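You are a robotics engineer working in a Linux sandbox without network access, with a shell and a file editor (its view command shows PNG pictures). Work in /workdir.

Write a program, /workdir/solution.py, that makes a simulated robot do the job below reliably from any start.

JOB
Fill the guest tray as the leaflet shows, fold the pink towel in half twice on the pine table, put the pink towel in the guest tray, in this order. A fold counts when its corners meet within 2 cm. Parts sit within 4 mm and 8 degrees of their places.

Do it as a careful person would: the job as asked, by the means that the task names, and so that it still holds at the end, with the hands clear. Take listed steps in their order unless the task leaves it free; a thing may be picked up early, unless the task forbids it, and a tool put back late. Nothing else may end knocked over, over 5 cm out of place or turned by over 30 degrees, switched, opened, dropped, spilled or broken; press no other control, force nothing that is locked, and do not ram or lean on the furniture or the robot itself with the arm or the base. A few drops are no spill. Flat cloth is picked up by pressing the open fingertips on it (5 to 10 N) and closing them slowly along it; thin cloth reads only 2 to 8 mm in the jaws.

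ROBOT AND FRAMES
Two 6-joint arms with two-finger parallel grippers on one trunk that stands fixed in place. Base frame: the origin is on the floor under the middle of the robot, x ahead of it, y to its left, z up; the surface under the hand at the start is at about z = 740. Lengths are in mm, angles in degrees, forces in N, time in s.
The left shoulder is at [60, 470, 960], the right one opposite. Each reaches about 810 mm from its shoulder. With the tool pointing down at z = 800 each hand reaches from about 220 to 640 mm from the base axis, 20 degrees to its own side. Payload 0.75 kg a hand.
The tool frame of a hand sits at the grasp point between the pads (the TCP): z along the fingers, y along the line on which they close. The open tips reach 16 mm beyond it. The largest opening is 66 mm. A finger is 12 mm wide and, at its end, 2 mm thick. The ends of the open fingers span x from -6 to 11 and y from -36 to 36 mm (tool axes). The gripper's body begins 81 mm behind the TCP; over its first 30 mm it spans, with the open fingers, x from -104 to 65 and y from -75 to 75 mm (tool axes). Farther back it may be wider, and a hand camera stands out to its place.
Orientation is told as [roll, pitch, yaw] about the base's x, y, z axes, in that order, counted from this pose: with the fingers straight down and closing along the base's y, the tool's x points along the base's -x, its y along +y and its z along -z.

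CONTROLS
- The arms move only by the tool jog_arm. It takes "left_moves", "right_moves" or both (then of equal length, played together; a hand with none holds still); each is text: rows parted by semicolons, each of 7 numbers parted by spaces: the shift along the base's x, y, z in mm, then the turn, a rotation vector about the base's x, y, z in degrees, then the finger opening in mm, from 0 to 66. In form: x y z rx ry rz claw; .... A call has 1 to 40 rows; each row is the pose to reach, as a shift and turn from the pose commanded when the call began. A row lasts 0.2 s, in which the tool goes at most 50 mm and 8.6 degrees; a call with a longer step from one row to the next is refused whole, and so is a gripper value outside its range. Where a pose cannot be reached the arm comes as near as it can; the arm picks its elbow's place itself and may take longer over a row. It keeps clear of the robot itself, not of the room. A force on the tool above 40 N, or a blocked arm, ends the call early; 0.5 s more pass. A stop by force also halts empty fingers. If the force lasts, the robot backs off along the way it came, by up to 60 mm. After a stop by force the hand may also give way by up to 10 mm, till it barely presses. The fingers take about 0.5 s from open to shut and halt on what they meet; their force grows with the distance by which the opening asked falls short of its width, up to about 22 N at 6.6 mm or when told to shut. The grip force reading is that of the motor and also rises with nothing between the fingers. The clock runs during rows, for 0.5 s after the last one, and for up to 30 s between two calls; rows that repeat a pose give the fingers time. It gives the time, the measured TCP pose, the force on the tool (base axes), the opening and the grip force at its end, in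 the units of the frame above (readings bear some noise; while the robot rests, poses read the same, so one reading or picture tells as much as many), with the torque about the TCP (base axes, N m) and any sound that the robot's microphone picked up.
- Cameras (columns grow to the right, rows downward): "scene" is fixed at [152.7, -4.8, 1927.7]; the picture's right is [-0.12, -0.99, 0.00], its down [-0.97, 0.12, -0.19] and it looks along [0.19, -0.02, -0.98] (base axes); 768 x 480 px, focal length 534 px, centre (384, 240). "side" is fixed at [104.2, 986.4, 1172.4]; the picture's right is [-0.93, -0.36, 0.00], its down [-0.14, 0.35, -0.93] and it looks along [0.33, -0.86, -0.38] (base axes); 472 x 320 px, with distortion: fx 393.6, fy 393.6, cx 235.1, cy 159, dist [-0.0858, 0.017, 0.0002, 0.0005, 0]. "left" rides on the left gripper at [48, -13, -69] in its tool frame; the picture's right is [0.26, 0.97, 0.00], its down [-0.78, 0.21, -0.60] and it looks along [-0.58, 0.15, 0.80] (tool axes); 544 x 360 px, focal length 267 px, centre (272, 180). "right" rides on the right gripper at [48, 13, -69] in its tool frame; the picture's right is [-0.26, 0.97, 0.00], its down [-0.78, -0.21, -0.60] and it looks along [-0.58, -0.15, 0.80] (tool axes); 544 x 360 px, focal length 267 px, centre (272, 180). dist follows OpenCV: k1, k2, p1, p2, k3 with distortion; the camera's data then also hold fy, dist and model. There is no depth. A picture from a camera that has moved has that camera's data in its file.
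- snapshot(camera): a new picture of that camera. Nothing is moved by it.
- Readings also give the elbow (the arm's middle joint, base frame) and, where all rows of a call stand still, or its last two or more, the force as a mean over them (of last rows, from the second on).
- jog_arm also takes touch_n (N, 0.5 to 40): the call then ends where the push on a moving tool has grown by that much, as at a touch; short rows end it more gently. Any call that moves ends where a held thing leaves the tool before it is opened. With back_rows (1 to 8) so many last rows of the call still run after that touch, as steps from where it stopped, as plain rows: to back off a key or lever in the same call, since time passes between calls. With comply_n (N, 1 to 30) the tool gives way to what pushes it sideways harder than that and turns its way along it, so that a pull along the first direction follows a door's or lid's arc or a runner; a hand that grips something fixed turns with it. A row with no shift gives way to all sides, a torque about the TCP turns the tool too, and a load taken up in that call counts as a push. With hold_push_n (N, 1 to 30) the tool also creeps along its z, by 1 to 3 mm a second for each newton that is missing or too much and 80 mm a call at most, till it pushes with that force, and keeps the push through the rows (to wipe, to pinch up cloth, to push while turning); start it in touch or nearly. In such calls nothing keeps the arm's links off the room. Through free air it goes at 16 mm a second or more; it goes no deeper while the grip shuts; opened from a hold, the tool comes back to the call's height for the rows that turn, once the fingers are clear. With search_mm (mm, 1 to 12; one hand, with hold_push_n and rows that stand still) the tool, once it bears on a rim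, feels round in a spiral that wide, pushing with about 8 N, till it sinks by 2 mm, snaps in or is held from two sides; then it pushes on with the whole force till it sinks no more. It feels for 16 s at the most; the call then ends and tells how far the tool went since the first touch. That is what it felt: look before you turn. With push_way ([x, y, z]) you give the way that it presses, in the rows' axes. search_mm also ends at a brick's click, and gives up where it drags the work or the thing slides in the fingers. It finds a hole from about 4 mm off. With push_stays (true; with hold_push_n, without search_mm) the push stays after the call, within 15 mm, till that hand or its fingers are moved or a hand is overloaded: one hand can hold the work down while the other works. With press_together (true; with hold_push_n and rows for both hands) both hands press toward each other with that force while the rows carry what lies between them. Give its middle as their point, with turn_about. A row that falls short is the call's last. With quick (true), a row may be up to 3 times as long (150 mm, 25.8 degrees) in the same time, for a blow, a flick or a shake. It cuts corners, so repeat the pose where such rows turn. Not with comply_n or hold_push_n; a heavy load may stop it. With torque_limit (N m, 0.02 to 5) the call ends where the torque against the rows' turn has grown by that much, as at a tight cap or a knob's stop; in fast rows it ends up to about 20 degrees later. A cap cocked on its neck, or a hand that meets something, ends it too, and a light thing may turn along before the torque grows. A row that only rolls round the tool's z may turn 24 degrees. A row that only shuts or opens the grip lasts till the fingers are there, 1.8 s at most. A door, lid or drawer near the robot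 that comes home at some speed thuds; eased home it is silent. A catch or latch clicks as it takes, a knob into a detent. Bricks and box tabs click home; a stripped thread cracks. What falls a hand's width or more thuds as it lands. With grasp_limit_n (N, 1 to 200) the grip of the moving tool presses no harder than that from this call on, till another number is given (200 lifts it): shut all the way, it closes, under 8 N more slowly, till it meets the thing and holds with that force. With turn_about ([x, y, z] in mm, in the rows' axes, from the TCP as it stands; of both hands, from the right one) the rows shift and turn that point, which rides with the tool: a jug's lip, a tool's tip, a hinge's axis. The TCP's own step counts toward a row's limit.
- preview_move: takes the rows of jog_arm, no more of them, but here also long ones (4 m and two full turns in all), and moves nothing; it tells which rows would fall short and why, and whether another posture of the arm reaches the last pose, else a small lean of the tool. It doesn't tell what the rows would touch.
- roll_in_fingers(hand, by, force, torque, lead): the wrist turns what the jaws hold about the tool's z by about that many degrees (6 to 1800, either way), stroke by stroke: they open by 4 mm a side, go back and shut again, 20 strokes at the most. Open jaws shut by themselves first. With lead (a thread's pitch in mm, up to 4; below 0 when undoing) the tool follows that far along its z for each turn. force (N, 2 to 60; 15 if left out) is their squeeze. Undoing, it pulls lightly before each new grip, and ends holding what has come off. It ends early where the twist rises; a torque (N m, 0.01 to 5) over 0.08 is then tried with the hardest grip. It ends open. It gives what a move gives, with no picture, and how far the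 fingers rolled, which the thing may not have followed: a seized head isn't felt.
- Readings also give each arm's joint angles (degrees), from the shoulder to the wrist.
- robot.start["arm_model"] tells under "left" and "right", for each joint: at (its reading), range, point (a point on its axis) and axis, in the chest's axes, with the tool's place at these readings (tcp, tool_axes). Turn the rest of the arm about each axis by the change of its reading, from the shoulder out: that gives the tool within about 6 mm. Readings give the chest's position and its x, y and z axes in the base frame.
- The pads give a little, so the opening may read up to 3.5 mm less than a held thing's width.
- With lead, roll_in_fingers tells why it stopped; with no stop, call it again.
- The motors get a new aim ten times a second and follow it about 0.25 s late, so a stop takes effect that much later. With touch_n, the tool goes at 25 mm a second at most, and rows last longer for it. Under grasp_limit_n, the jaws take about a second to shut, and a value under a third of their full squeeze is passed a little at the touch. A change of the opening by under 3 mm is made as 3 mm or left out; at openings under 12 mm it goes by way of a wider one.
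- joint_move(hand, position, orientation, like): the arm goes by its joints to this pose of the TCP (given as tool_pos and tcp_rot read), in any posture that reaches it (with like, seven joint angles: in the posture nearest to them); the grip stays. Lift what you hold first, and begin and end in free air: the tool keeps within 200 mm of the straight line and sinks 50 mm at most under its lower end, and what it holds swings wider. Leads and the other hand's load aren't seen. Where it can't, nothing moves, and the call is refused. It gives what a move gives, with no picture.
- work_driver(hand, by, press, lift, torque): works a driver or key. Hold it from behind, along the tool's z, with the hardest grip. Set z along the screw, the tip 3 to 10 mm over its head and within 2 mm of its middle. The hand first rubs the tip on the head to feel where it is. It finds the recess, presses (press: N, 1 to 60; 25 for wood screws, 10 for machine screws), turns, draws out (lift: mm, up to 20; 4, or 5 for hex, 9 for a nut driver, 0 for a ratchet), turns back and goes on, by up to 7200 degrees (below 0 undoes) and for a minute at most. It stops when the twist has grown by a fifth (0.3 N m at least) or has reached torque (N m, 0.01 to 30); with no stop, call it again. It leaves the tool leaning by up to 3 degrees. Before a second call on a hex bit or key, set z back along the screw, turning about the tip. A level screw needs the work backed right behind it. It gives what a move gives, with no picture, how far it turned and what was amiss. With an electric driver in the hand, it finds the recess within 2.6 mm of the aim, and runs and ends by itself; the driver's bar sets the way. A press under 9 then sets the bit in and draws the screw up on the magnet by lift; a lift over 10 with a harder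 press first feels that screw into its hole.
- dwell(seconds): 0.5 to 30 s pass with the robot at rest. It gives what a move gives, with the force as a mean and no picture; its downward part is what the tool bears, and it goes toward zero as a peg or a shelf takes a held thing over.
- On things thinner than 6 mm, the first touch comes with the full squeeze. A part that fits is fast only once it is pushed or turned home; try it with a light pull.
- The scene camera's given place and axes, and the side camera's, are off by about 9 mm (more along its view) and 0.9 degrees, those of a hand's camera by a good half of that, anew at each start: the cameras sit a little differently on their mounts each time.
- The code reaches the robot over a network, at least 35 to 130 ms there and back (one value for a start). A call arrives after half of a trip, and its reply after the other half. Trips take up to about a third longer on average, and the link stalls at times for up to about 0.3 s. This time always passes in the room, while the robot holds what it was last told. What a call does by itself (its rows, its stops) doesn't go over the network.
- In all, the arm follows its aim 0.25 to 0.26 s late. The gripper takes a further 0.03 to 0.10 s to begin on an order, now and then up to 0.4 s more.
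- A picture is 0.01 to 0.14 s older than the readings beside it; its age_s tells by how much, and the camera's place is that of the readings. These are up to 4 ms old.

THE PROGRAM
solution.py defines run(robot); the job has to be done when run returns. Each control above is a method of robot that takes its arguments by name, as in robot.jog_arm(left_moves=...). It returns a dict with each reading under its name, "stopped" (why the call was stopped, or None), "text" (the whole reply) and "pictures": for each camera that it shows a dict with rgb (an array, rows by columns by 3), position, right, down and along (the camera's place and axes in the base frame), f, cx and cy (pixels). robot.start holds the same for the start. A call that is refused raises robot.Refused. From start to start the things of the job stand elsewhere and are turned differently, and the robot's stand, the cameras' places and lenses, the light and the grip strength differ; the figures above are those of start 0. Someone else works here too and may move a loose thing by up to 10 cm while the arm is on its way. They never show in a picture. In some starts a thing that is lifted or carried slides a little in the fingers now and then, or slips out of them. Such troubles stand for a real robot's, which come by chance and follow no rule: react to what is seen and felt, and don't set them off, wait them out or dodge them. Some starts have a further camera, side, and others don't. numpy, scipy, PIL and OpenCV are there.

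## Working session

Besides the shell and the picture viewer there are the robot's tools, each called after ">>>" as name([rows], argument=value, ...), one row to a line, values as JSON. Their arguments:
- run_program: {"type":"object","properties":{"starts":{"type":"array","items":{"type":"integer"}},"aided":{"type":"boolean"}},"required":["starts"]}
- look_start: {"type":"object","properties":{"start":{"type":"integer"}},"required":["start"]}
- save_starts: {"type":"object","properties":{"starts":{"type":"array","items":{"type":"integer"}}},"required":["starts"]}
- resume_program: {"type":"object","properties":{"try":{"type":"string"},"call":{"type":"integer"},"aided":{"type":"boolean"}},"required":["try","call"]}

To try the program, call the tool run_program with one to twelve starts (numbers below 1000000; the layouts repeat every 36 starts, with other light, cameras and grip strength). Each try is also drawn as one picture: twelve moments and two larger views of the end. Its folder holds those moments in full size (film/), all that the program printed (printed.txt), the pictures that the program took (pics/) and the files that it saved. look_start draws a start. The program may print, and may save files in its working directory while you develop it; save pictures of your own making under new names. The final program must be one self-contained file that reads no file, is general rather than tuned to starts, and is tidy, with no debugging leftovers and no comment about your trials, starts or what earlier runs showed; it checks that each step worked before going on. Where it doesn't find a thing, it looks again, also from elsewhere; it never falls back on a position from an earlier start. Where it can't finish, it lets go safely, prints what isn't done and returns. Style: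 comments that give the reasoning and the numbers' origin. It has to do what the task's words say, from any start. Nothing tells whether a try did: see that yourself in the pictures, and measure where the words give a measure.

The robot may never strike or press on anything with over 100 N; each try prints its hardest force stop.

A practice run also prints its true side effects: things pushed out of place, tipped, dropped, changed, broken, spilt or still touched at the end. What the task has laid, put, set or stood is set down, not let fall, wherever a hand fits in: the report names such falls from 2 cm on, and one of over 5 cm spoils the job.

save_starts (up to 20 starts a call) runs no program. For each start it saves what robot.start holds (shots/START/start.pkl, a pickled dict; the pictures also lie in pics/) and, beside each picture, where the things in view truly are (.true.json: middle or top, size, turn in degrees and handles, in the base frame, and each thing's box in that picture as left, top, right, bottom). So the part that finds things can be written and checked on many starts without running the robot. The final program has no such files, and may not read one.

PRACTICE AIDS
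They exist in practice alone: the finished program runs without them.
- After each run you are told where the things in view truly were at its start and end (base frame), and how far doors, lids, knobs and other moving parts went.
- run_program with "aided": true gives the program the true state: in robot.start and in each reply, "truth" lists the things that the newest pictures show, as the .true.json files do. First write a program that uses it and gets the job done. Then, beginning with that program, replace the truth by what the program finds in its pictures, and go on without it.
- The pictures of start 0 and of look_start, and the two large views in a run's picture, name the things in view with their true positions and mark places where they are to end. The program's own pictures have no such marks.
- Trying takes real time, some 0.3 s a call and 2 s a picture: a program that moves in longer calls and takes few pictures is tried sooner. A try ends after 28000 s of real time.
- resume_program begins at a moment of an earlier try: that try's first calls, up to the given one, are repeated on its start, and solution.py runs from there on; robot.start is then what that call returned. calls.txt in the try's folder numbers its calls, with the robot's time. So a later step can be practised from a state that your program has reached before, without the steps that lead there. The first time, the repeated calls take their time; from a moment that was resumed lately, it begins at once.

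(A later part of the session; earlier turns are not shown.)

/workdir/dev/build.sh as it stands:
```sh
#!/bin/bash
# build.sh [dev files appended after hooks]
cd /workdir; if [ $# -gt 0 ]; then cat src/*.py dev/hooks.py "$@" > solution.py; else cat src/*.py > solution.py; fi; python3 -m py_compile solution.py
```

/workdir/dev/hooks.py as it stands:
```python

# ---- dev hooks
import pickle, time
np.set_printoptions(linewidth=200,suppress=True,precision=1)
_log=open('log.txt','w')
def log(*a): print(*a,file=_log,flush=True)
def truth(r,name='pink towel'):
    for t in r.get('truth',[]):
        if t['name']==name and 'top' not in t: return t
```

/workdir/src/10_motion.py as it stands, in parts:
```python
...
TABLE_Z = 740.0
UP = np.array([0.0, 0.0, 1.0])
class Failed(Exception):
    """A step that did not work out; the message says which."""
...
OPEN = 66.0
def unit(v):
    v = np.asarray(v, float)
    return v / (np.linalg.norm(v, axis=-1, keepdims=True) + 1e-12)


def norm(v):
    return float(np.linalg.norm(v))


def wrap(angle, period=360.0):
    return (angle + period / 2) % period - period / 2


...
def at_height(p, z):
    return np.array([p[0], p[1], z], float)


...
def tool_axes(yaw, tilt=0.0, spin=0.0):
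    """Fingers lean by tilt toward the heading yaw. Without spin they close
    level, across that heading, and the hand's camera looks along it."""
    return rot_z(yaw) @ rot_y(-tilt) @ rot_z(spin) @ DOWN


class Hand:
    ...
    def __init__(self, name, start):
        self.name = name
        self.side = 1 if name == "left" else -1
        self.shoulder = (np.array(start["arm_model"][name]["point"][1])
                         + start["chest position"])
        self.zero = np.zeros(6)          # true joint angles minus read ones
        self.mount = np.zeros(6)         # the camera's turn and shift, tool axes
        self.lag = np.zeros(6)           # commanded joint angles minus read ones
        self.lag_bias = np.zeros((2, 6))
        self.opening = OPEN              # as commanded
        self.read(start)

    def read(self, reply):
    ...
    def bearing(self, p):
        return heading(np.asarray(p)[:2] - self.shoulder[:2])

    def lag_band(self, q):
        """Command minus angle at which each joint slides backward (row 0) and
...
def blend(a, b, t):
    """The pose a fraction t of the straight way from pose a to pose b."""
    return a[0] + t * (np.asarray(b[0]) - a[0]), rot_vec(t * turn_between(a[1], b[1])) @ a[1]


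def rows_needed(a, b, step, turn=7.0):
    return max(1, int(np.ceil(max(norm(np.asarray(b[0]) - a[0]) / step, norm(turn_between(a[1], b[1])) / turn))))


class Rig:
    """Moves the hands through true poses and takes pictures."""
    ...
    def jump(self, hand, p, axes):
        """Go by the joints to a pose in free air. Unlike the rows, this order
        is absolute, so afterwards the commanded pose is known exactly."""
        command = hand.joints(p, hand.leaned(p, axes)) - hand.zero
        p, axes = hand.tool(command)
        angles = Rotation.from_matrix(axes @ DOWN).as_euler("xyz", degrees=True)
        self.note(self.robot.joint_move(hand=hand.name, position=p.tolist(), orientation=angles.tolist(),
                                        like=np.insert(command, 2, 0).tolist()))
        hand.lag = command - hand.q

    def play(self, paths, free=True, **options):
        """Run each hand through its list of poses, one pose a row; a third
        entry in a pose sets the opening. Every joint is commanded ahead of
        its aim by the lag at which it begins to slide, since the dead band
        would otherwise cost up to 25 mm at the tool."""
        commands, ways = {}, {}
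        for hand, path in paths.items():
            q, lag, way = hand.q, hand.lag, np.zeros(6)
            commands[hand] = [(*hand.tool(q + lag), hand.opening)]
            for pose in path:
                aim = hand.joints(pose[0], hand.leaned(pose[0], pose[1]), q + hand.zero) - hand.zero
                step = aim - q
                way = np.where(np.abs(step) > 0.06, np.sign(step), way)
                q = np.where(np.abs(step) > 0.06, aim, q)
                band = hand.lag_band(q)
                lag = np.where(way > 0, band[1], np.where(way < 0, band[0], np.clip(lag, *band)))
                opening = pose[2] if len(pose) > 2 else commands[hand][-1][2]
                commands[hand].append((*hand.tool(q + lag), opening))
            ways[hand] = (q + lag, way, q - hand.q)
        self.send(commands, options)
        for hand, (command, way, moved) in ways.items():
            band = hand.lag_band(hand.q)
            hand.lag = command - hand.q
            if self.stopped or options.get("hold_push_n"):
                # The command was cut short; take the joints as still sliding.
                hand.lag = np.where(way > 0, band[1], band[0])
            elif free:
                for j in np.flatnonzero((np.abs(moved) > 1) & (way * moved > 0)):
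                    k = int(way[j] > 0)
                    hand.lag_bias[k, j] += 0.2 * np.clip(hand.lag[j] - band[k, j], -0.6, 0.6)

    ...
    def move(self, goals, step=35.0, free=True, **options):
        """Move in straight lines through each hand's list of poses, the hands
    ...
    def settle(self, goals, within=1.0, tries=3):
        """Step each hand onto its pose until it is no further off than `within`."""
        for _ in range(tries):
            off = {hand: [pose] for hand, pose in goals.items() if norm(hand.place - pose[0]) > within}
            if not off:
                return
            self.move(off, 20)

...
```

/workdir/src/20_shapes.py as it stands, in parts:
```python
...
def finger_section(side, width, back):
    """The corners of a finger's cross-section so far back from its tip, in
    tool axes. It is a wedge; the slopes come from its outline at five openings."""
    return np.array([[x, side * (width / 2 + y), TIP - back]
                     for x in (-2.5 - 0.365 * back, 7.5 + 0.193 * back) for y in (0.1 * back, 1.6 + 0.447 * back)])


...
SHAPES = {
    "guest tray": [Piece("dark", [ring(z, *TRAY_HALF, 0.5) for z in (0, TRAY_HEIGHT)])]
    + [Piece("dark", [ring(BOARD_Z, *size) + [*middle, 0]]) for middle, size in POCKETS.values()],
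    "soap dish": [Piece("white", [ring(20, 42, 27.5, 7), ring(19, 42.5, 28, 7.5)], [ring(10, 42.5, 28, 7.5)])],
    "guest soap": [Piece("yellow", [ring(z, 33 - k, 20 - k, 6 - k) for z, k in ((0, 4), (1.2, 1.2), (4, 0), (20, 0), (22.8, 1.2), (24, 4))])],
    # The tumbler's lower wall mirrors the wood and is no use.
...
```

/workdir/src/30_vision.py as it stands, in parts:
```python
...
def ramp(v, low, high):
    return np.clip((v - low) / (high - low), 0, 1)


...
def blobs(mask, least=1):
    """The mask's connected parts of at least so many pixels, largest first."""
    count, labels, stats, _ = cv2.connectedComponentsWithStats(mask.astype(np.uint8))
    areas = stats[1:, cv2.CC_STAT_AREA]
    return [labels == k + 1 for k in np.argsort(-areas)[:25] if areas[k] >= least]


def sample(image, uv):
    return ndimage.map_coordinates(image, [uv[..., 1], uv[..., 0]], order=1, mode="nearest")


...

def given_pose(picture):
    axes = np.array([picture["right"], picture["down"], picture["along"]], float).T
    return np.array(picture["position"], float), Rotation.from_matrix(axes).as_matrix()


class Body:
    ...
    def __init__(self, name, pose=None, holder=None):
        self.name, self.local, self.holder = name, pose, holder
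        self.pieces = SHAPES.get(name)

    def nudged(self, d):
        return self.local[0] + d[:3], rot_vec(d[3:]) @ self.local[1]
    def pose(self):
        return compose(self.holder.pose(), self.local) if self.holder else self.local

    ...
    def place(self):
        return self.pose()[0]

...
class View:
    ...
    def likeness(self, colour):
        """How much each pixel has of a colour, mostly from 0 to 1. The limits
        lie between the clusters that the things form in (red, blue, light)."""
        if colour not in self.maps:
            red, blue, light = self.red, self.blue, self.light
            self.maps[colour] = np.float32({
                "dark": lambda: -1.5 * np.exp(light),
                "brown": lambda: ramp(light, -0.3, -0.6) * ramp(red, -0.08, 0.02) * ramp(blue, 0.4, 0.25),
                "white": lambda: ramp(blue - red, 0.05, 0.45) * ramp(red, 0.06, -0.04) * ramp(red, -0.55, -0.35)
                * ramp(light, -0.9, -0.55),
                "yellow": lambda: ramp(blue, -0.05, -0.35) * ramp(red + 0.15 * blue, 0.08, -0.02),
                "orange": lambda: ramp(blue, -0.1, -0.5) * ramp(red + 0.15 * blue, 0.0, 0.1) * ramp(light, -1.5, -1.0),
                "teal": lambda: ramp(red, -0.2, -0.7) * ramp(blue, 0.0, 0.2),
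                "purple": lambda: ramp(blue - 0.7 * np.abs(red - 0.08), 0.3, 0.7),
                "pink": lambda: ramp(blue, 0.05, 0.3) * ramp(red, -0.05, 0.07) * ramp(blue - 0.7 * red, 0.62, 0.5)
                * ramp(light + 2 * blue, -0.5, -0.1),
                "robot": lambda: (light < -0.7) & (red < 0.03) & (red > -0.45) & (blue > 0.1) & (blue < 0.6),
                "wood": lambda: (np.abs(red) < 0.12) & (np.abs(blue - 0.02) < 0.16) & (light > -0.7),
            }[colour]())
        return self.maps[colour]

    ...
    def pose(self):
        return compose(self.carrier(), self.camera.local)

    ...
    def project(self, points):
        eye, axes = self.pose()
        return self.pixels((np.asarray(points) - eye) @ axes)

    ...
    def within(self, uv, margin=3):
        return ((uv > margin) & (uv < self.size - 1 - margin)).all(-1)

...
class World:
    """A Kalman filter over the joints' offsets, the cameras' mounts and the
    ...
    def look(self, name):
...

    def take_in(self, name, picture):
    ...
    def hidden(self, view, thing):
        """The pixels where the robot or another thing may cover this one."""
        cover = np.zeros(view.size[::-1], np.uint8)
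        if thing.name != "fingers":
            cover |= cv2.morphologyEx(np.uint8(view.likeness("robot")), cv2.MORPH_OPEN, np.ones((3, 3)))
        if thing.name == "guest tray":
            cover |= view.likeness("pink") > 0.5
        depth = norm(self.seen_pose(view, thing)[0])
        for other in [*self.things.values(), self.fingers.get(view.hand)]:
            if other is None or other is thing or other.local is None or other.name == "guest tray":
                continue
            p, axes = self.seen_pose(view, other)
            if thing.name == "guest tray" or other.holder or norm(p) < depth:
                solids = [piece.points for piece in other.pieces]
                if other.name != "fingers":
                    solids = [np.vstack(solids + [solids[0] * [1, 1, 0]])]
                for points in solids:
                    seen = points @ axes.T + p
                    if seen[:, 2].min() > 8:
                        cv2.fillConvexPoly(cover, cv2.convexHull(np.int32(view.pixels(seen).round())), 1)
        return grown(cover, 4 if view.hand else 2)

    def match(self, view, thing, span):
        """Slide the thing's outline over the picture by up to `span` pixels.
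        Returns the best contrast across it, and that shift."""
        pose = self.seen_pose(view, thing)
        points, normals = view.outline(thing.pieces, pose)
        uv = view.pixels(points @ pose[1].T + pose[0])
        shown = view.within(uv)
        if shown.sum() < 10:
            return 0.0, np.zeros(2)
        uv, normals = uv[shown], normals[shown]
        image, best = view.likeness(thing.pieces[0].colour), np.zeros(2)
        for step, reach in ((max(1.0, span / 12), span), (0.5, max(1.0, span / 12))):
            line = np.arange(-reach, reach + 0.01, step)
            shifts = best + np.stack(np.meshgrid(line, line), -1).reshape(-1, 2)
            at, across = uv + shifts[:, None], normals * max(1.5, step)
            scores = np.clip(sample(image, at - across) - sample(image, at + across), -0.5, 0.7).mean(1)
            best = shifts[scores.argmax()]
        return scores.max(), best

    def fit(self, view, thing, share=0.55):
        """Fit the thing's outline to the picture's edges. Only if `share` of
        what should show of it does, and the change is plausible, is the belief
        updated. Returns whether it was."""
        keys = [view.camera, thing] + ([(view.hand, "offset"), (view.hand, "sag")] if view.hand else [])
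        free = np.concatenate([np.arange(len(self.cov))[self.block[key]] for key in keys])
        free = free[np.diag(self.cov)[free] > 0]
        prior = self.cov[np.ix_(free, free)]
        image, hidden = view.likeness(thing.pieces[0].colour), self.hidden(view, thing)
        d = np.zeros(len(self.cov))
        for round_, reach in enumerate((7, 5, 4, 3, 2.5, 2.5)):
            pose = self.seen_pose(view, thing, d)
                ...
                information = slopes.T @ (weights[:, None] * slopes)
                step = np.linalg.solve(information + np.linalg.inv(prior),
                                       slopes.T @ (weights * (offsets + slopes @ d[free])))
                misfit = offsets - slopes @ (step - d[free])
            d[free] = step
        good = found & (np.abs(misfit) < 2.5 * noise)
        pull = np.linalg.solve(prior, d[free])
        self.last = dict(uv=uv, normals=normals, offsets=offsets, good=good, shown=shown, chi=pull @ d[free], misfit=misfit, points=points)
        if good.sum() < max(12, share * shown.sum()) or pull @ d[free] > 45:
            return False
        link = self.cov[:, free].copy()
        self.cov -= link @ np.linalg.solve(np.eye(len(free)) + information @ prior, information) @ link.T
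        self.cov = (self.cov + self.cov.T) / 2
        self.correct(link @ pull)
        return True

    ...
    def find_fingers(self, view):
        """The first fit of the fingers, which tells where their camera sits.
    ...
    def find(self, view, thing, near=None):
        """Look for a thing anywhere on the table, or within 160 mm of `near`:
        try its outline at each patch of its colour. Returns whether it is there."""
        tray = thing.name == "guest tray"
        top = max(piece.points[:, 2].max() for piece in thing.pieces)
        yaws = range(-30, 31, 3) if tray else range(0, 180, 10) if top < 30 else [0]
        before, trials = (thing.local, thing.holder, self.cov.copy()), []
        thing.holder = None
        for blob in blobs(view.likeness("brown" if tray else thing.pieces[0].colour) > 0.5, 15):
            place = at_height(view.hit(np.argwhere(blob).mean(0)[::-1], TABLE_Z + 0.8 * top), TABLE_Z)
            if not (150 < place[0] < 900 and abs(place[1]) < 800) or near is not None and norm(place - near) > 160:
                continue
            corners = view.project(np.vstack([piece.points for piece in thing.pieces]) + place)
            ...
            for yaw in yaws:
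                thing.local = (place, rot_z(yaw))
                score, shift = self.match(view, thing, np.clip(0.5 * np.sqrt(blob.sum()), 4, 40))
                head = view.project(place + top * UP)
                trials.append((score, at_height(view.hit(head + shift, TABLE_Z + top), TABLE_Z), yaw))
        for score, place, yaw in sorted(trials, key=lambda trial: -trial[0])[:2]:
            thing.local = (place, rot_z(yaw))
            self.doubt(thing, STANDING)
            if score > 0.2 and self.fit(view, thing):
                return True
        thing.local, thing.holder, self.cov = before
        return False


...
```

View /workdir/view/a.png

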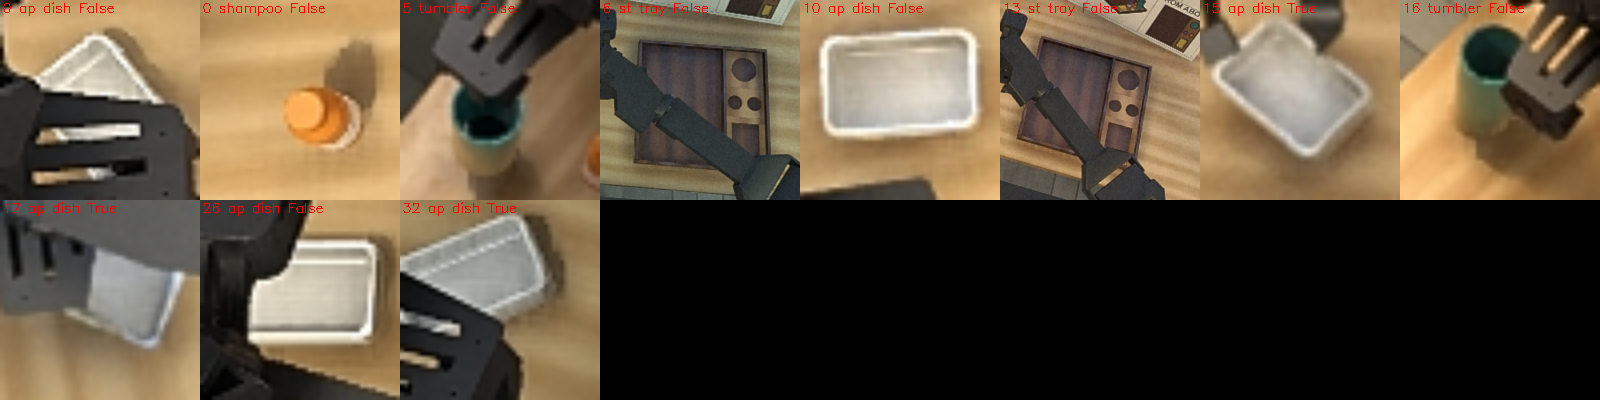

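```bash
cd /workdir
python3 - <<'E'
p='src/10_motion.py'; s=open(p).read()
s=s.replace('''        self.mount = np.zeros(6)         # the camera's turn and shift, tool axes
''','')
s=s.replace('''        self.opening = OPEN              # as commanded
''','''        self.opening = OPEN              # as commanded
        self.lag_known = False           # false once a call has been cut short
''')
s=s.replace('''        hand.lag = command - hand.q

    def play(self, paths, free=True, **options):''','''        hand.lag, hand.lag_known = command - hand.q, not self.stopped

    def play(self, paths, free=True, trim=False, **options):''')
s=s.replace('''        would otherwise cost up to 25 mm at the tool."""''','''        would otherwise cost up to 25 mm at the tool. `free` says that nothing
        is touched; `trim` that this is a small step after a free move."""''')
s=s.replace('''                band = hand.lag_band(q)
                lag = np.where''','''                band = hand.lag_band(q)
                if trim:
                    # A joint that rests at a lag outside its band needs at least that much.
                    band = np.array([np.minimum(band[0], hand.lag), np.maximum(band[1], hand.lag)])
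                lag = np.where''')
s=s.replace('''                hand.lag = np.where(way > 0, band[1], band[0])
            elif free:''','''                hand.lag, hand.lag_known = np.where(way > 0, band[1], band[0]), False
            elif free:''')
s=s.replace("self.move(off, 20)","self.move(off, 20, trim=True)")
open(p,'w').write(s)

p='src/30_vision.py'; s=open(p).read()
s=s.replace('''ramp(light, -0.3, -0.6) * ramp(red, -0.08, 0.02) * ramp(blue, 0.4, 0.25)''','''ramp(light, -0.3, -0.6) * ramp(red, -0.1, 0.0) * ramp(blue, 0.6, 0.45)''')
s=s.replace('''def given_pose(picture):''','''def inverse(a):
    return -a[1].T @ a[0], a[1].T


def raised(pose, by):
    return pose[0] + by * UP, pose[1]


def given_pose(picture):''')
s=s.replace('''        if good.sum() < max(12, share * shown.sum()) or''','''        if good.sum() < max(12, share * shown.sum(), least * whole) or''')
s=s.replace('''            shown = view.within(uv)
            if shown.sum() < 12:
                return False
            points, normals, seen''','''            shown, whole = view.within(uv), len(uv)
            if shown.sum() < 12:
                return False
            points, normals, seen''')
s=s.replace('''    def fit(self, view, thing, share=0.55):
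        """Fit the thing's outline to the picture's edges. Only if `share` of
        what should show of it does, and the change is plausible, is the belief
        updated. Returns whether it was."""''','''    def fit(self, view, thing, share=0.55, least=0.2):
        """Fit the thing's outline to the picture's edges. The belief is updated
        only if edges lie along `share` of what is not hidden and `least` of
        the whole, and the change is plausible. Returns whether it was."""''')
s=s.replace("if score > 0.2 and self.fit(view, thing):","if score > 0.2 and self.fit(view, thing, least=0.45):")
s=s.replace('''        self.pieces = SHAPES.get(name)
''','''        self.pieces = SHAPES.get(name)
        self.solid = SOLIDS.get(name)
''')
s=s.replace('''                solids = [piece.points for piece in other.pieces]
                if other.name != "fingers":
                    solids = [np.vstack(solids + [solids[0] * [1, 1, 0]])]
                for points in solids:''','''                for points in [piece.points for piece in other.pieces] if other.solid is None else [other.solid]:''')
s=s.replace("top = max(piece.points[:, 2].max() for piece in thing.pieces)","top = thing.solid[:, 2].max()")
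open(p,'w').write(s)
p='src/20_shapes.py'; s=open(p).read()
s+='''# Each thing as one convex solid that stands on z = 0.
SOLIDS = {name: np.vstack([piece.points for piece in pieces] + [pieces[0].points * [1, 1, 0]])
          for name, pieces in SHAPES.items()}
'''
open(p,'w').write(s)
E
cat > src/40_table.py <<'E'


# --------------------------------------------------------------------------
# The table: what stands on it, and how the hands get about above it
# --------------------------------------------------------------------------

CELL = 4.0
CORNER = np.array([120.0, -800.0])       # of the map, whose rows run along x
GROUND = np.stack(np.meshgrid(CORNER[0] + CELL * np.arange(200), CORNER[1] + CELL * np.arange(400), [TABLE_Z],
                              indexing="ij"), -1)[:, :, 0]
HEAP_HEIGHT, LEAFLET_HEIGHT = 65.0, 270.0


def cells(points):
    """The map's (row, column) under each point."""
    return tuple(np.clip(((points[..., :2] - CORNER) / CELL).round().astype(int), 0, np.array(GROUND.shape[:2]) - 1).T)


def hull_mask(rows, columns):
    mask = np.zeros(GROUND.shape[:2], np.uint8)
    return cv2.fillConvexPoly(mask, cv2.convexHull(np.stack([columns, rows], 1).astype(np.int32)), 1) > 0


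def gripper_points(hand, width):
    """Points all over the gripper, in tool axes: the fingers, the underside
    of the body as the robot's description gives it, and the camera."""
    fingers = [finger_section(side, width, back) for side in (-1, 1) for back in (0, 8, 16, 25, 35, 50, 65, 80, 97)]
    body = [[x, y, -81] for x in np.linspace(-104, 65, 12) for y in np.linspace(-75, 75, 11) if abs(y) < 35 or abs(x) < 45]
    camera = np.array(list(itertools.product((-16, 0, 16), repeat=3))) + [54, -14 * hand.side, -74]
    return np.vstack(fingers + [body, camera])


class Table:
    """Keeps a map of heights and moves the hands clear of it."""

    def __init__(self, robot):
        self.rig = Rig(robot)
        self.world = World(self.rig)
        self.things = self.world.things
        self.tray = self.things["guest tray"]
        self.top = self.towel = self.leaflet = np.zeros(GROUND.shape[:2], bool)

    def heights(self, without=None, margin=8.0):
        """The height of what is in the way at each cell, widened by a margin."""
        heights = np.maximum(self.towel * HEAP_HEIGHT, self.leaflet * LEAFLET_HEIGHT)
        for thing in self.things.values():
            if thing.local is not None and thing is not without and not thing.holder:
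                points = thing.solid @ thing.local[1].T + thing.local[0]
                heights = np.maximum(heights, hull_mask(*cells(points)) * (points[:, 2].max() - TABLE_Z))
        size = 2 * int(margin / CELL) + 1
        return TABLE_Z + cv2.dilate(heights, cv2.getStructuringElement(cv2.MORPH_ELLIPSE, (size, size)))

    def bulk(self, hand):
        """The gripper and what it holds, as points in tool axes."""
        held = [thing.solid @ thing.local[1].T + thing.local[0] for thing in self.things.values() if thing.holder is hand]
        return np.vstack([gripper_points(hand, hand.width)] + held)

    @staticmethod
    def clearance(points, pose, heights):
        points = points @ pose[1].T + pose[0]
        return (points[:, 2] - heights[cells(points)]).min()

    def travel(self, goals, clear=15.0, step=40.0):
        """Bring each hand to its pose: straight up, across as low as is safe,
        since a thing that slips then falls least, and straight down."""
        heights, paths = self.heights(margin=16), {}
        for hand, goal in goals.items():
            here, points = hand.pose(), self.bulk(hand)
            way = [blend(here, goal, t) for t in np.linspace(0, 1, rows_needed(here, goal, 12, 5) + 1)]
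            level = max(pose[0][2] + clear - self.clearance(points, pose, heights) for pose in way)
            paths[hand] = [raised(pose, max(0, level - pose[0][2])) for pose in (here, goal)] + [goal]
        self.rig.move(paths, step)
        if self.rig.stopped:
            raise Failed("a move was stopped: " + self.rig.stopped)

    def park(self, *hands):
        """Beside the shoulders, where the arms hide nothing from the scene camera."""
        goals = {hand: (np.array([230, 630 * hand.side, 1020.0]), tool_axes(20 * hand.side))
                 for hand in hands or self.rig.hands}
        away = {hand: goal for hand, goal in goals.items() if norm(hand.place - goal[0]) > 40}
        if away:
            self.travel(away, 40, 48)
        for hand, goal in goals.items():
            if not hand.lag_known:
                self.rig.jump(hand, *goal)

    def overview(self):
        """Park, and map the table from the scene camera. Returns the view."""
        self.park()
        view = self.world.look("scene")
        uv = view.project(GROUND)
        wood, pink, white = ((sample(view.likeness(colour), uv) > 0.5) & view.within(uv, 0) for colour in ("wood", "pink", "white"))
        self.top = hull_mask(*np.nonzero(blobs(ndimage.binary_opening(wood, iterations=3))[0]))
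        self.towel = np.any(blobs(ndimage.binary_opening(pink, iterations=2), 100) + [np.zeros_like(pink)], axis=0)
        # The leaflet is the one white thing on the table of over 100 square centimetres.
        sheets = blobs(ndimage.binary_opening(white & ndimage.binary_erosion(self.top, iterations=3)), 10000 / CELL ** 2)
        self.leaflet = hull_mask(*np.nonzero(sheets[0])) if sheets else np.zeros_like(white)
        return view

    def look_pose(self, hand, target, yaw, tilt, distance):
        """A pose from which the target shows between the fingers, just beyond their tips."""
        eye, axes = self.world.cameras[hand.name].local
        tool = tool_axes(yaw, tilt)
        return target - tool @ (eye + distance * axes @ unit([0, -0.3, 1])), tool

    def follow(self, view, thing, near=None):
        """Fit a thing where it was, or else find it where it has got to."""
        return thing.local is not None and self.world.fit(view, thing) or self.world.find(view, thing, near)

    def survey(self):
        """Find the things, then let each hand look at them from several sides,
        which tells the filter the arm's errors."""
        rig, world = self.rig, self.world
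        for hand in rig.hands:
            rig.jump(hand, at_height(hand.place, max(hand.place[2], 1020)), hand.axes)
        view = self.overview()
        for thing in self.things.values():
            world.find(view, thing)
        parts = [thing.place for thing in self.things.values() if thing is not self.tray and thing.local is not None]
        if self.tray.local is None or not parts:
            raise Failed("the tray and its parts are not to be seen")
        targets = {rig.left: np.mean(parts, axis=0), rig.right: self.tray.place}
        with_fingers = set()
        for turn, tilt, distance in ((0, 0, 360), (55, 12, 340), (10, -18, 300), (-55, 10, 340), (-10, 32, 330)):
            poses = {hand: self.look_pose(hand, target, hand.bearing(target) + turn * hand.side, tilt, distance)
                     for hand, target in targets.items()}
            self.travel(poses, 50)
            for hand in rig.hands:
                view = world.look(hand.name)
                if hand not in with_fingers and world.find_fingers(view):
                    with_fingers.add(hand)
                for thing in self.things.values():
                    if thing.local is not None:
                        world.fit(view, thing, least=0.35)
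        if len(with_fingers) < 2:
            raise Failed("a hand's camera does not show its fingers")
E
cat >> dev/hooks.py <<'E'
REC=[]; TRUTH={}
_look=World.look
def _rec_look(self,name):
    r=self.rig.robot.snapshot(camera=name); h=self.cameras[name].holder
    for t in r.get('truth',[]):
        if 'top' not in t: TRUTH[t['name']]=t
    REC.append(dict(cam=name,pic=r['pictures'][name],q=h and h.q.copy(),width=h and h.width,truth=r.get('truth'),time=getattr(self.rig,'time',0)))
    log('LOOK',len(REC)-1,name,'t=%.1f'%getattr(self.rig,'time',0))
    return self.take_in(name,r['pictures'][name])
World.look=_rec_look
def err(t):
    T=TRUTH.get(t.name)
    if T is None or t.local is None: return ''
    p,A=t.pose(); c=p+A[:,2]*t.solid[:,2].max()/2
    return 'err %s%s tilt %.1f/%s'%(c-T['centre'],' yaw %.1f'%wrap(t.yaw-T['yaw']-90,180) if 'soap' in t.name or 'tray' in t.name else '',np.degrees(np.arccos(min(1,A[2,2]))),T.get('tilt'))
_fit=World.fit
def _log_fit(self,view,thing,*a,**k):
    self.last=None; ok=_fit(self,view,thing,*a,**k); L=self.last
    if L: log('   fit',thing.name,ok,'%d/%d/%d chi %.1f sd %.2f'%(L['good'].sum(),L['shown'].sum(),len(L['good']),L['chi'],L['misfit'][L['good']].std() if L['good'].any() else 9),err(thing) if ok else '')
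    return ok
World.fit=_log_fit
def dump(): pickle.dump(REC,open('log.pkl','wb'))
E
cat > dev/exp3.py <<'E'
def run(robot):
    T=Table(robot)
    try:
        T.survey(); v=T.overview()
        for t in T.things.values(): T.follow(v,t); log('END',t.name,err(t))
        for h in T.rig.hands: log('END zero',h.zero*10,'sd',10*np.sqrt(np.diag(T.world.cov)[T.world.block[h,'offset']]))
        cv2.imwrite('map.png',np.uint8(np.clip((T.heights()-740)*2,0,200)+50*T.top)[::-1,::-1])
    finally: dump()
E
dev/build.sh dev/exp3.py
```

```text
(no output)
```

>>> run_program(starts=[0,1,2,3,5,6,8,9,13,16,19,24], aided=true)

```text
start 0: the program ran to its end; ended at 27 s after 21 calls; force stops 0; side effects: none; picture: runs/010_start0/film.png
truly, at the start (base frame, mm): soap dish middle [553.0, 412.0, 750.0], turned -57.0 degrees; guest soap middle [324.0, 491.0, 752.0], turned -140.0 degrees; tumbler middle [402.0, 358.0, 784.0], turned -111.0 degrees; guest lotion middle [524.0, 261.0, 780.0], turned 113.0 degrees; guest shampoo middle [289.0, 252.0, 780.0], turned 27.0 degrees; pink towel middle [425.0, 7.0, 761.0], its own corners [[326.0, -53.0, 743.0], [418.0, -70.0, 750.0], [562.0, -88.0, 743.0], [343.0, -20.0, 802.0]], 28% lying open; pine table top [565.0, -50.0, 740.0], turned -90.0 degrees; guest tray top [395.0, -288.0, 745.0], turned -90.0 degrees; guest tray middle [395.0, -335.0, 752.0], turned -90.0 degrees
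truly, at the end (base frame, mm): soap dish middle [553.0, 412.0, 750.0], turned -57.0 degrees; guest soap middle [324.0, 491.0, 752.0], turned -140.0 degrees; tumbler middle [402.0, 358.0, 784.0], turned -111.0 degrees; guest lotion middle [524.0, 261.0, 780.0], turned 113.0 degrees; guest shampoo middle [289.0, 252.0, 780.0], turned 27.0 degrees; pink towel middle [425.0, 7.0, 761.0], its own corners [[326.0, -53.0, 743.0], [418.0, -70.0, 750.0], [562.0, -88.0, 743.0], [343.0, -20.0, 802.0]], 28% lying open; pine table top [565.0, -50.0, 740.0], turned -90.0 degrees; guest tray top [395.0, -288.0, 745.0], turned -90.0 degrees; guest tray middle [395.0, -335.0, 752.0], turned -90.0 degrees

start 1: the program ran to its end; ended at 28 s after 21 calls; force stops 0; side effects: none; picture: runs/010_start1/film.png
truly, at the start (base frame, mm): soap dish middle [330.0, 393.0, 750.0], turned 160.0 degrees; guest soap middle [630.0, 375.0, 752.0], turned 109.0 degrees; tumbler middle [612.0, 119.0, 784.0], turned 130.0 degrees; guest lotion middle [288.0, 227.0, 780.0], turned -5.0 degrees; guest shampoo middle [355.0, 212.0, 780.0], turned 168.0 degrees; pink towel middle [447.0, -31.0, 760.0], its own corners [[339.0, -60.0, 743.0], [439.0, -106.0, 743.0], [590.0, -128.0, 743.0], [355.0, -52.0, 793.0]], 28% lying open; pine table top [615.0, -100.0, 740.0], turned -90.0 degrees; guest tray top [445.0, -338.0, 745.0], turned -90.0 degrees; guest tray middle [445.0, -385.0, 752.0], turned -90.0 degrees
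truly, at the end (base frame, mm): soap dish middle [330.0, 393.0, 750.0], turned 160.0 degrees; guest soap middle [630.0, 375.0, 752.0], turned 109.0 degrees; tumbler middle [612.0, 119.0, 784.0], turned 130.0 degrees; guest lotion middle [288.0, 227.0, 780.0], turned -5.0 degrees; guest shampoo middle [355.0, 212.0, 780.0], turned 168.0 degrees; pink towel middle [447.0, -31.0, 760.0], its own corners [[339.0, -60.0, 743.0], [439.0, -106.0, 743.0], [590.0, -128.0, 743.0], [355.0, -52.0, 793.0]], 28% lying open; pine table top [615.0, -100.0, 740.0], turned -90.0 degrees; guest tray top [445.0, -338.0, 745.0], turned -90.0 degrees; guest tray middle [445.0, -385.0, 752.0], turned -90.0 degrees

start 2: the program ran to its end; ended at 28 s after 21 calls; force stops 0; side effects: none; picture: runs/010_start2/film.png
truly, at the start (base frame, mm): soap dish middle [579.0, 332.0, 750.0], turned 101.0 degrees; guest soap middle [470.0, 318.0, 752.0], turned -23.0 degrees; tumbler middle [351.0, 276.0, 784.0], turned -65.0 degrees; guest lotion middle [641.0, 166.0, 780.0], turned -140.0 degrees; guest shampoo middle [705.0, 189.0, 780.0], turned -28.0 degrees; pink towel middle [450.0, 8.0, 763.0], its own corners [[340.0, -23.0, 743.0], [440.0, -69.0, 743.0], [593.0, -93.0, 743.0], [356.0, -8.0, 791.0]], 26% lying open; pine table top [565.0, -50.0, 740.0], turned -90.0 degrees; guest tray top [395.0, -288.0, 745.0], turned -90.0 degrees; guest tray middle [395.0, -335.0, 752.0], turned -90.0 degrees
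truly, at the end (base frame, mm): soap dish middle [579.0, 332.0, 750.0], turned 101.0 degrees; guest soap middle [470.0, 318.0, 752.0], turned -23.0 degrees; tumbler middle [351.0, 276.0, 784.0], turned -65.0 degrees; guest lotion middle [641.0, 166.0, 780.0], turned -140.0 degrees; guest shampoo middle [705.0, 189.0, 780.0], turned -28.0 degrees; pink towel middle [450.0, 8.0, 763.0], its own corners [[340.0, -23.0, 743.0], [440.0, -69.0, 743.0], [593.0, -93.0, 743.0], [356.0, -8.0, 791.0]], 26% lying open; pine table top [565.0, -50.0, 740.0], turned -90.0 degrees; guest tray top [395.0, -288.0, 745.0], turned -90.0 degrees; guest tray middle [395.0, -335.0, 752.0], turned -90.0 degrees

start 3: the program ran to its end; ended at 27 s after 21 calls; force stops 0; side effects: none; picture: runs/010_start3/film.png
truly, at the start (base frame, mm): soap dish middle [626.0, 257.0, 750.0], turned 169.0 degrees; guest soap middle [342.0, 129.0, 752.0], turned 140.0 degrees; tumbler middle [400.0, 285.0, 784.0], turned -171.0 degrees; guest lotion middle [578.0, 171.0, 780.0], turned 19.0 degrees; guest shampoo middle [442.0, 390.0, 780.0], turned 36.0 degrees; pink towel middle [508.0, -75.0, 761.0], its own corners [[404.0, -126.0, 743.0], [497.0, -150.0, 748.0], [650.0, -168.0, 743.0], [432.0, -102.0, 803.0]], 28% lying open; pine table top [615.0, -150.0, 740.0], turned -90.0 degrees; guest tray top [445.0, -388.0, 745.0], turned -90.0 degrees
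truly, at the end (base frame, mm): soap dish middle [626.0, 257.0, 750.0], turned 169.0 degrees; guest soap middle [342.0, 129.0, 752.0], turned 140.0 degrees; tumbler middle [400.0, 285.0, 784.0], turned -171.0 degrees; guest lotion middle [578.0, 171.0, 780.0], turned 19.0 degrees; guest shampoo middle [442.0, 390.0, 780.0], turned 36.0 degrees; pink towel middle [508.0, -75.0, 761.0], its own corners [[404.0, -126.0, 743.0], [497.0, -150.0, 748.0], [650.0, -168.0, 743.0], [432.0, -102.0, 803.0]], 28% lying open; pine table top [615.0, -150.0, 740.0], turned -90.0 degrees; guest tray top [445.0, -388.0, 745.0], turned -90.0 degrees; guest tray middle [445.0, -435.0, 752.0], turned -90.0 degrees

start 5: the program ran to its end; ended at 27 s after 21 calls; force stops 0; side effects: none; picture: runs/010_start5/film.png
truly, at the start (base frame, mm): soap dish middle [629.0, 181.0, 750.0], turned -174.0 degrees; guest soap middle [623.0, 337.0, 752.0], turned -73.0 degrees; tumbler middle [321.0, 230.0, 784.0], turned -91.0 degrees; guest lotion middle [479.0, 402.0, 780.0], turned 109.0 degrees; guest shampoo middle [409.0, 269.0, 780.0], turned -113.0 degrees; pink towel middle [485.0, 70.0, 759.0], its own corners [[375.0, 100.0, 743.0], [451.0, 11.0, 743.0], [609.0, -58.0, 743.0], [384.0, 71.0, 787.0]], 29% lying open; pine table top [615.0, 0.0, 740.0], turned -90.0 degrees; guest tray top [445.0, -238.0, 745.0], turned -90.0 degrees; guest tray middle [445.0, -285.0, 752.0], turned -90.0 degrees
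truly, at the end (base frame, mm): soap dish middle [629.0, 181.0, 750.0], turned -174.0 degrees; guest soap middle [623.0, 337.0, 752.0], turned -73.0 degrees; tumbler middle [321.0, 230.0, 784.0], turned -91.0 degrees; guest lotion middle [479.0, 402.0, 780.0], turned 109.0 degrees; guest shampoo middle [409.0, 269.0, 780.0], turned -113.0 degrees; pink towel middle [485.0, 70.0, 759.0], its own corners [[375.0, 100.0, 743.0], [451.0, 11.0, 743.0], [609.0, -58.0, 743.0], [384.0, 71.0, 787.0]], 29% lying open; pine table top [615.0, 0.0, 740.0], turned -90.0 degrees; guest tray top [445.0, -238.0, 745.0], turned -90.0 degrees

start 6: the program ran to its end; ended at 30 s after 21 calls; force stops 0; side effects: none; picture: runs/010_start6/film.png
truly, at the start (base frame, mm): soap dish middle [654.0, 171.0, 750.0], turned -135.0 degrees; guest soap middle [427.0, 270.0, 752.0], turned 16.0 degrees; tumbler middle [703.0, 428.0, 784.0], turned -175.0 degrees; guest lotion middle [391.0, 538.0, 780.0], turned 104.0 degrees; guest shampoo middle [459.0, 412.0, 780.0], turned 170.0 degrees; pink towel middle [422.0, 75.0, 761.0], its own corners [[304.0, 38.0, 743.0], [414.0, -2.0, 743.0], [576.0, -14.0, 747.0], [328.0, 52.0, 785.0]], 28% lying open; pine table top [565.0, 0.0, 740.0], turned -90.0 degrees; guest tray top [395.0, -238.0, 745.0], turned -90.0 degrees; guest tray middle [395.0, -285.0, 752.0], turned -90.0 degrees
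truly, at the end (base frame, mm): soap dish middle [654.0, 171.0, 750.0], turned -135.0 degrees; guest soap middle [427.0, 270.0, 752.0], turned 16.0 degrees; tumbler middle [703.0, 428.0, 784.0], turned -175.0 degrees; guest lotion middle [391.0, 538.0, 780.0], turned 104.0 degrees; guest shampoo middle [459.0, 412.0, 780.0], turned 170.0 degrees; pink towel middle [422.0, 75.0, 761.0], its own corners [[304.0, 38.0, 743.0], [414.0, -2.0, 743.0], [576.0, -14.0, 747.0], [328.0, 52.0, 785.0]], 28% lying open; pine table top [565.0, 0.0, 740.0], turned -90.0 degrees; guest tray top [395.0, -238.0, 745.0], turned -90.0 degrees

start 8: the program ran to its end; ended at 29 s after 21 calls; force stops 0; side effects: none; picture: runs/010_start8/film.png
truly, at the start (base frame, mm): soap dish middle [556.0, 274.0, 750.0], turned -5.0 degrees; guest soap middle [486.0, 82.0, 752.0], turned -83.0 degrees; tumbler middle [408.0, 173.0, 784.0], turned 67.0 degrees; guest lotion middle [572.0, 44.0, 780.0], turned 13.0 degrees; guest shampoo middle [663.0, 209.0, 780.0], turned 106.0 degrees; pink towel middle [423.0, -109.0, 762.0], its own corners [[310.0, -150.0, 743.0], [410.0, -184.0, 743.0], [566.0, -193.0, 743.0], [328.0, -137.0, 783.0]], 29% lying open; pine table top [565.0, -150.0, 740.0], turned -90.0 degrees; guest tray top [395.0, -388.0, 745.0], turned -90.0 degrees; guest tray middle [395.0, -435.0, 752.0], turned -90.0 degrees
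truly, at the end (base frame, mm): soap dish middle [556.0, 274.0, 750.0], turned -5.0 degrees; guest soap middle [486.0, 82.0, 752.0], turned -83.0 degrees; tumbler middle [408.0, 173.0, 784.0], turned 67.0 degrees; guest lotion middle [572.0, 44.0, 780.0], turned 13.0 degrees; guest shampoo middle [663.0, 209.0, 780.0], turned 106.0 degrees; pink towel middle [423.0, -109.0, 762.0], its own corners [[310.0, -150.0, 743.0], [410.0, -184.0, 743.0], [566.0, -193.0, 743.0], [328.0, -137.0, 783.0]], 29% lying open; pine table top [565.0, -150.0, 740.0], turned -90.0 degrees; guest tray top [395.0, -388.0, 745.0], turned -90.0 degrees; guest tray middle [395.0, -435.0, 752.0], turned -90.0 degrees

start 9: the program ran to its end; ended at 28 s after 21 calls; force stops 0; side effects: none; picture: runs/010_start9/film.png
truly, at the start (base frame, mm): soap dish middle [343.0, 332.0, 750.0], turned 120.0 degrees; guest soap middle [460.0, 273.0, 752.0], turned 13.0 degrees; tumbler middle [580.0, 172.0, 784.0], turned 54.0 degrees; guest lotion middle [520.0, 100.0, 780.0], turned 3.0 degrees; guest shampoo middle [354.0, 156.0, 780.0], turned 180.0 degrees; pink towel middle [494.0, -70.0, 761.0], its own corners [[411.0, -148.0, 743.0], [507.0, -143.0, 747.0], [657.0, -103.0, 744.0], [426.0, -133.0, 801.0]], 27% lying open; pine table top [615.0, -100.0, 740.0], turned -90.0 degrees; guest tray top [445.0, -338.0, 745.0], turned -90.0 degrees
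truly, at the end (base frame, mm): soap dish middle [343.0, 332.0, 750.0], turned 120.0 degrees; guest soap middle [460.0, 273.0, 752.0], turned 13.0 degrees; tumbler middle [580.0, 172.0, 784.0], turned 54.0 degrees; guest lotion middle [520.0, 100.0, 780.0], turned 3.0 degrees; guest shampoo middle [354.0, 156.0, 780.0], turned 180.0 degrees; pink towel middle [494.0, -70.0, 761.0], its own corners [[411.0, -148.0, 743.0], [507.0, -143.0, 747.0], [657.0, -103.0, 744.0], [426.0, -133.0, 801.0]], 27% lying open; pine table top [615.0, -100.0, 740.0], turned -90.0 degrees; guest tray top [445.0, -338.0, 745.0], turned -90.0 degrees; guest tray middle [445.0, -385.0, 752.0], turned -90.0 degrees

start 13: the program ran to its end; ended at 27 s after 21 calls; force stops 0; side effects: none; picture: runs/010_start13/film.png
truly, at the start (base frame, mm): soap dish middle [496.0, 295.0, 750.0], turned -6.0 degrees; guest soap middle [335.0, 220.0, 752.0], turned 118.0 degrees; tumbler middle [597.0, 95.0, 784.0], turned -128.0 degrees; guest lotion middle [583.0, 376.0, 780.0], turned -91.0 degrees; guest shampoo middle [587.0, 285.0, 780.0], turned -19.0 degrees; pink towel middle [518.0, 3.0, 760.0], its own corners [[410.0, -8.0, 743.0], [492.0, -64.0, 743.0], [647.0, -102.0, 743.0], [420.0, 3.0, 796.0]], 28% lying open; pine table top [615.0, -100.0, 740.0], turned -90.0 degrees; guest tray top [445.0, -338.0, 745.0], turned -90.0 degrees; guest tray middle [445.0, -385.0, 752.0], turned -90.0 degrees
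truly, at the end (base frame, mm): soap dish middle [496.0, 295.0, 750.0], turned -6.0 degrees; guest soap middle [335.0, 220.0, 752.0], turned 118.0 degrees; tumbler middle [597.0, 95.0, 784.0], turned -128.0 degrees; guest lotion middle [583.0, 376.0, 780.0], turned -91.0 degrees; guest shampoo middle [587.0, 285.0, 780.0], turned -19.0 degrees; pink towel middle [518.0, 3.0, 760.0], its own corners [[410.0, -8.0, 743.0], [492.0, -64.0, 743.0], [647.0, -102.0, 743.0], [420.0, 3.0, 796.0]], 28% lying open; pine table top [615.0, -100.0, 740.0], turned -90.0 degrees; guest tray top [445.0, -338.0, 745.0], turned -90.0 degrees; guest tray middle [445.0, -385.0, 752.0], turned -90.0 degrees

start 16: the program ran to its end; ended at 27 s after 21 calls; force stops 0; side effects: none; picture: runs/010_start16/film.png
truly, at the start (base frame, mm): soap dish middle [450.0, 246.0, 750.0], turned 81.0 degrees; guest soap middle [443.0, 440.0, 752.0], turned -76.0 degrees; tumbler middle [328.0, 343.0, 784.0], turned -67.0 degrees; guest lotion middle [715.0, 222.0, 780.0], turned -6.0 degrees; guest shampoo middle [572.0, 399.0, 780.0], turned 103.0 degrees; pink towel middle [471.0, -66.0, 760.0], its own corners [[388.0, -143.0, 743.0], [484.0, -139.0, 748.0], [639.0, -117.0, 744.0], [406.0, -121.0, 805.0]], 28% lying open; pine table top [615.0, -100.0, 740.0], turned -90.0 degrees; guest tray top [445.0, -338.0, 745.0], turned -90.0 degrees
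truly, at the end (base frame, mm): soap dish middle [450.0, 246.0, 750.0], turned 81.0 degrees; guest soap middle [443.0, 440.0, 752.0], turned -76.0 degrees; tumbler middle [328.0, 343.0, 784.0], turned -67.0 degrees; guest lotion middle [715.0, 222.0, 780.0], turned -6.0 degrees; guest shampoo middle [572.0, 399.0, 780.0], turned 103.0 degrees; pink towel middle [471.0, -66.0, 760.0], its own corners [[388.0, -143.0, 743.0], [484.0, -139.0, 748.0], [639.0, -117.0, 744.0], [406.0, -121.0, 805.0]], 28% lying open; pine table top [615.0, -100.0, 740.0], turned -90.0 degrees; guest tray top [445.0, -338.0, 745.0], turned -90.0 degrees; guest tray middle [445.0, -385.0, 752.0], turned -90.0 degrees

start 19: the program ran to its end; ended at 27 s after 21 calls; force stops 0; side effects: none; picture: runs/010_start19/film.png
truly, at the start (base frame, mm): soap dish middle [745.0, 307.0, 750.0], turned 26.0 degrees; guest soap middle [507.0, 456.0, 752.0], turned -106.0 degrees; tumbler middle [296.0, 244.0, 784.0], turned 37.0 degrees; guest lotion middle [680.0, 153.0, 780.0], turned 63.0 degrees; guest shampoo middle [328.0, 381.0, 780.0], turned -128.0 degrees; pink towel middle [371.0, 58.0, 759.0], its own corners [[262.0, 54.0, 743.0], [348.0, -17.0, 743.0], [503.0, -65.0, 743.0], [282.0, 63.0, 801.0]], 27% lying open; pine table top [565.0, 0.0, 740.0], turned -90.0 degrees; guest tray top [395.0, -238.0, 745.0], turned -90.0 degrees; guest tray middle [395.0, -285.0, 752.0], turned -90.0 degrees
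truly, at the end (base frame, mm): soap dish middle [745.0, 307.0, 750.0], turned 26.0 degrees; guest soap middle [507.0, 456.0, 752.0], turned -106.0 degrees; tumbler middle [296.0, 244.0, 784.0], turned 37.0 degrees; guest lotion middle [680.0, 153.0, 780.0], turned 63.0 degrees; guest shampoo middle [328.0, 381.0, 780.0], turned -128.0 degrees; pink towel middle [371.0, 58.0, 759.0], its own corners [[262.0, 54.0, 743.0], [348.0, -17.0, 743.0], [503.0, -65.0, 743.0], [282.0, 63.0, 801.0]], 27% lying open; pine table top [565.0, 0.0, 740.0], turned -90.0 degrees; guest tray top [395.0, -238.0, 745.0], turned -90.0 degrees

start 24: the program ran to its end; ended at 28 s after 21 calls; force stops 0; side effects: none; picture: runs/010_start24/film.png
truly, at the start (base frame, mm): soap dish middle [459.0, 275.0, 750.0], turned 50.0 degrees; guest soap middle [542.0, 386.0, 752.0], turned 150.0 degrees; tumbler middle [487.0, 509.0, 784.0], turned 138.0 degrees; guest lotion middle [717.0, 264.0, 780.0], turned -101.0 degrees; guest shampoo middle [345.0, 469.0, 780.0], turned 154.0 degrees; pink towel middle [430.0, 43.0, 761.0], its own corners [[331.0, -14.0, 743.0], [420.0, -31.0, 749.0], [569.0, -42.0, 745.0], [354.0, 18.0, 804.0]], 27% lying open; pine table top [565.0, 0.0, 740.0], turned -90.0 degrees; guest tray top [395.0, -238.0, 745.0], turned -90.0 degrees; guest tray middle [395.0, -285.0, 752.0], turned -90.0 degrees
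truly, at the end (base frame, mm): soap dish middle [459.0, 275.0, 750.0], turned 50.0 degrees; guest soap middle [542.0, 386.0, 752.0], turned 150.0 degrees; tumbler middle [487.0, 509.0, 784.0], turned 138.0 degrees; guest lotion middle [717.0, 264.0, 780.0], turned -101.0 degrees; guest shampoo middle [345.0, 469.0, 780.0], turned 154.0 degrees; pink towel middle [430.0, 43.0, 761.0], its own corners [[331.0, -14.0, 743.0], [420.0, -31.0, 749.0], [569.0, -42.0, 745.0], [354.0, 18.0, 804.0]], 27% lying open; pine table top [565.0, 0.0, 740.0], turned -90.0 degrees; guest tray top [395.0, -238.0, 745.0], turned -90.0 degrees
```

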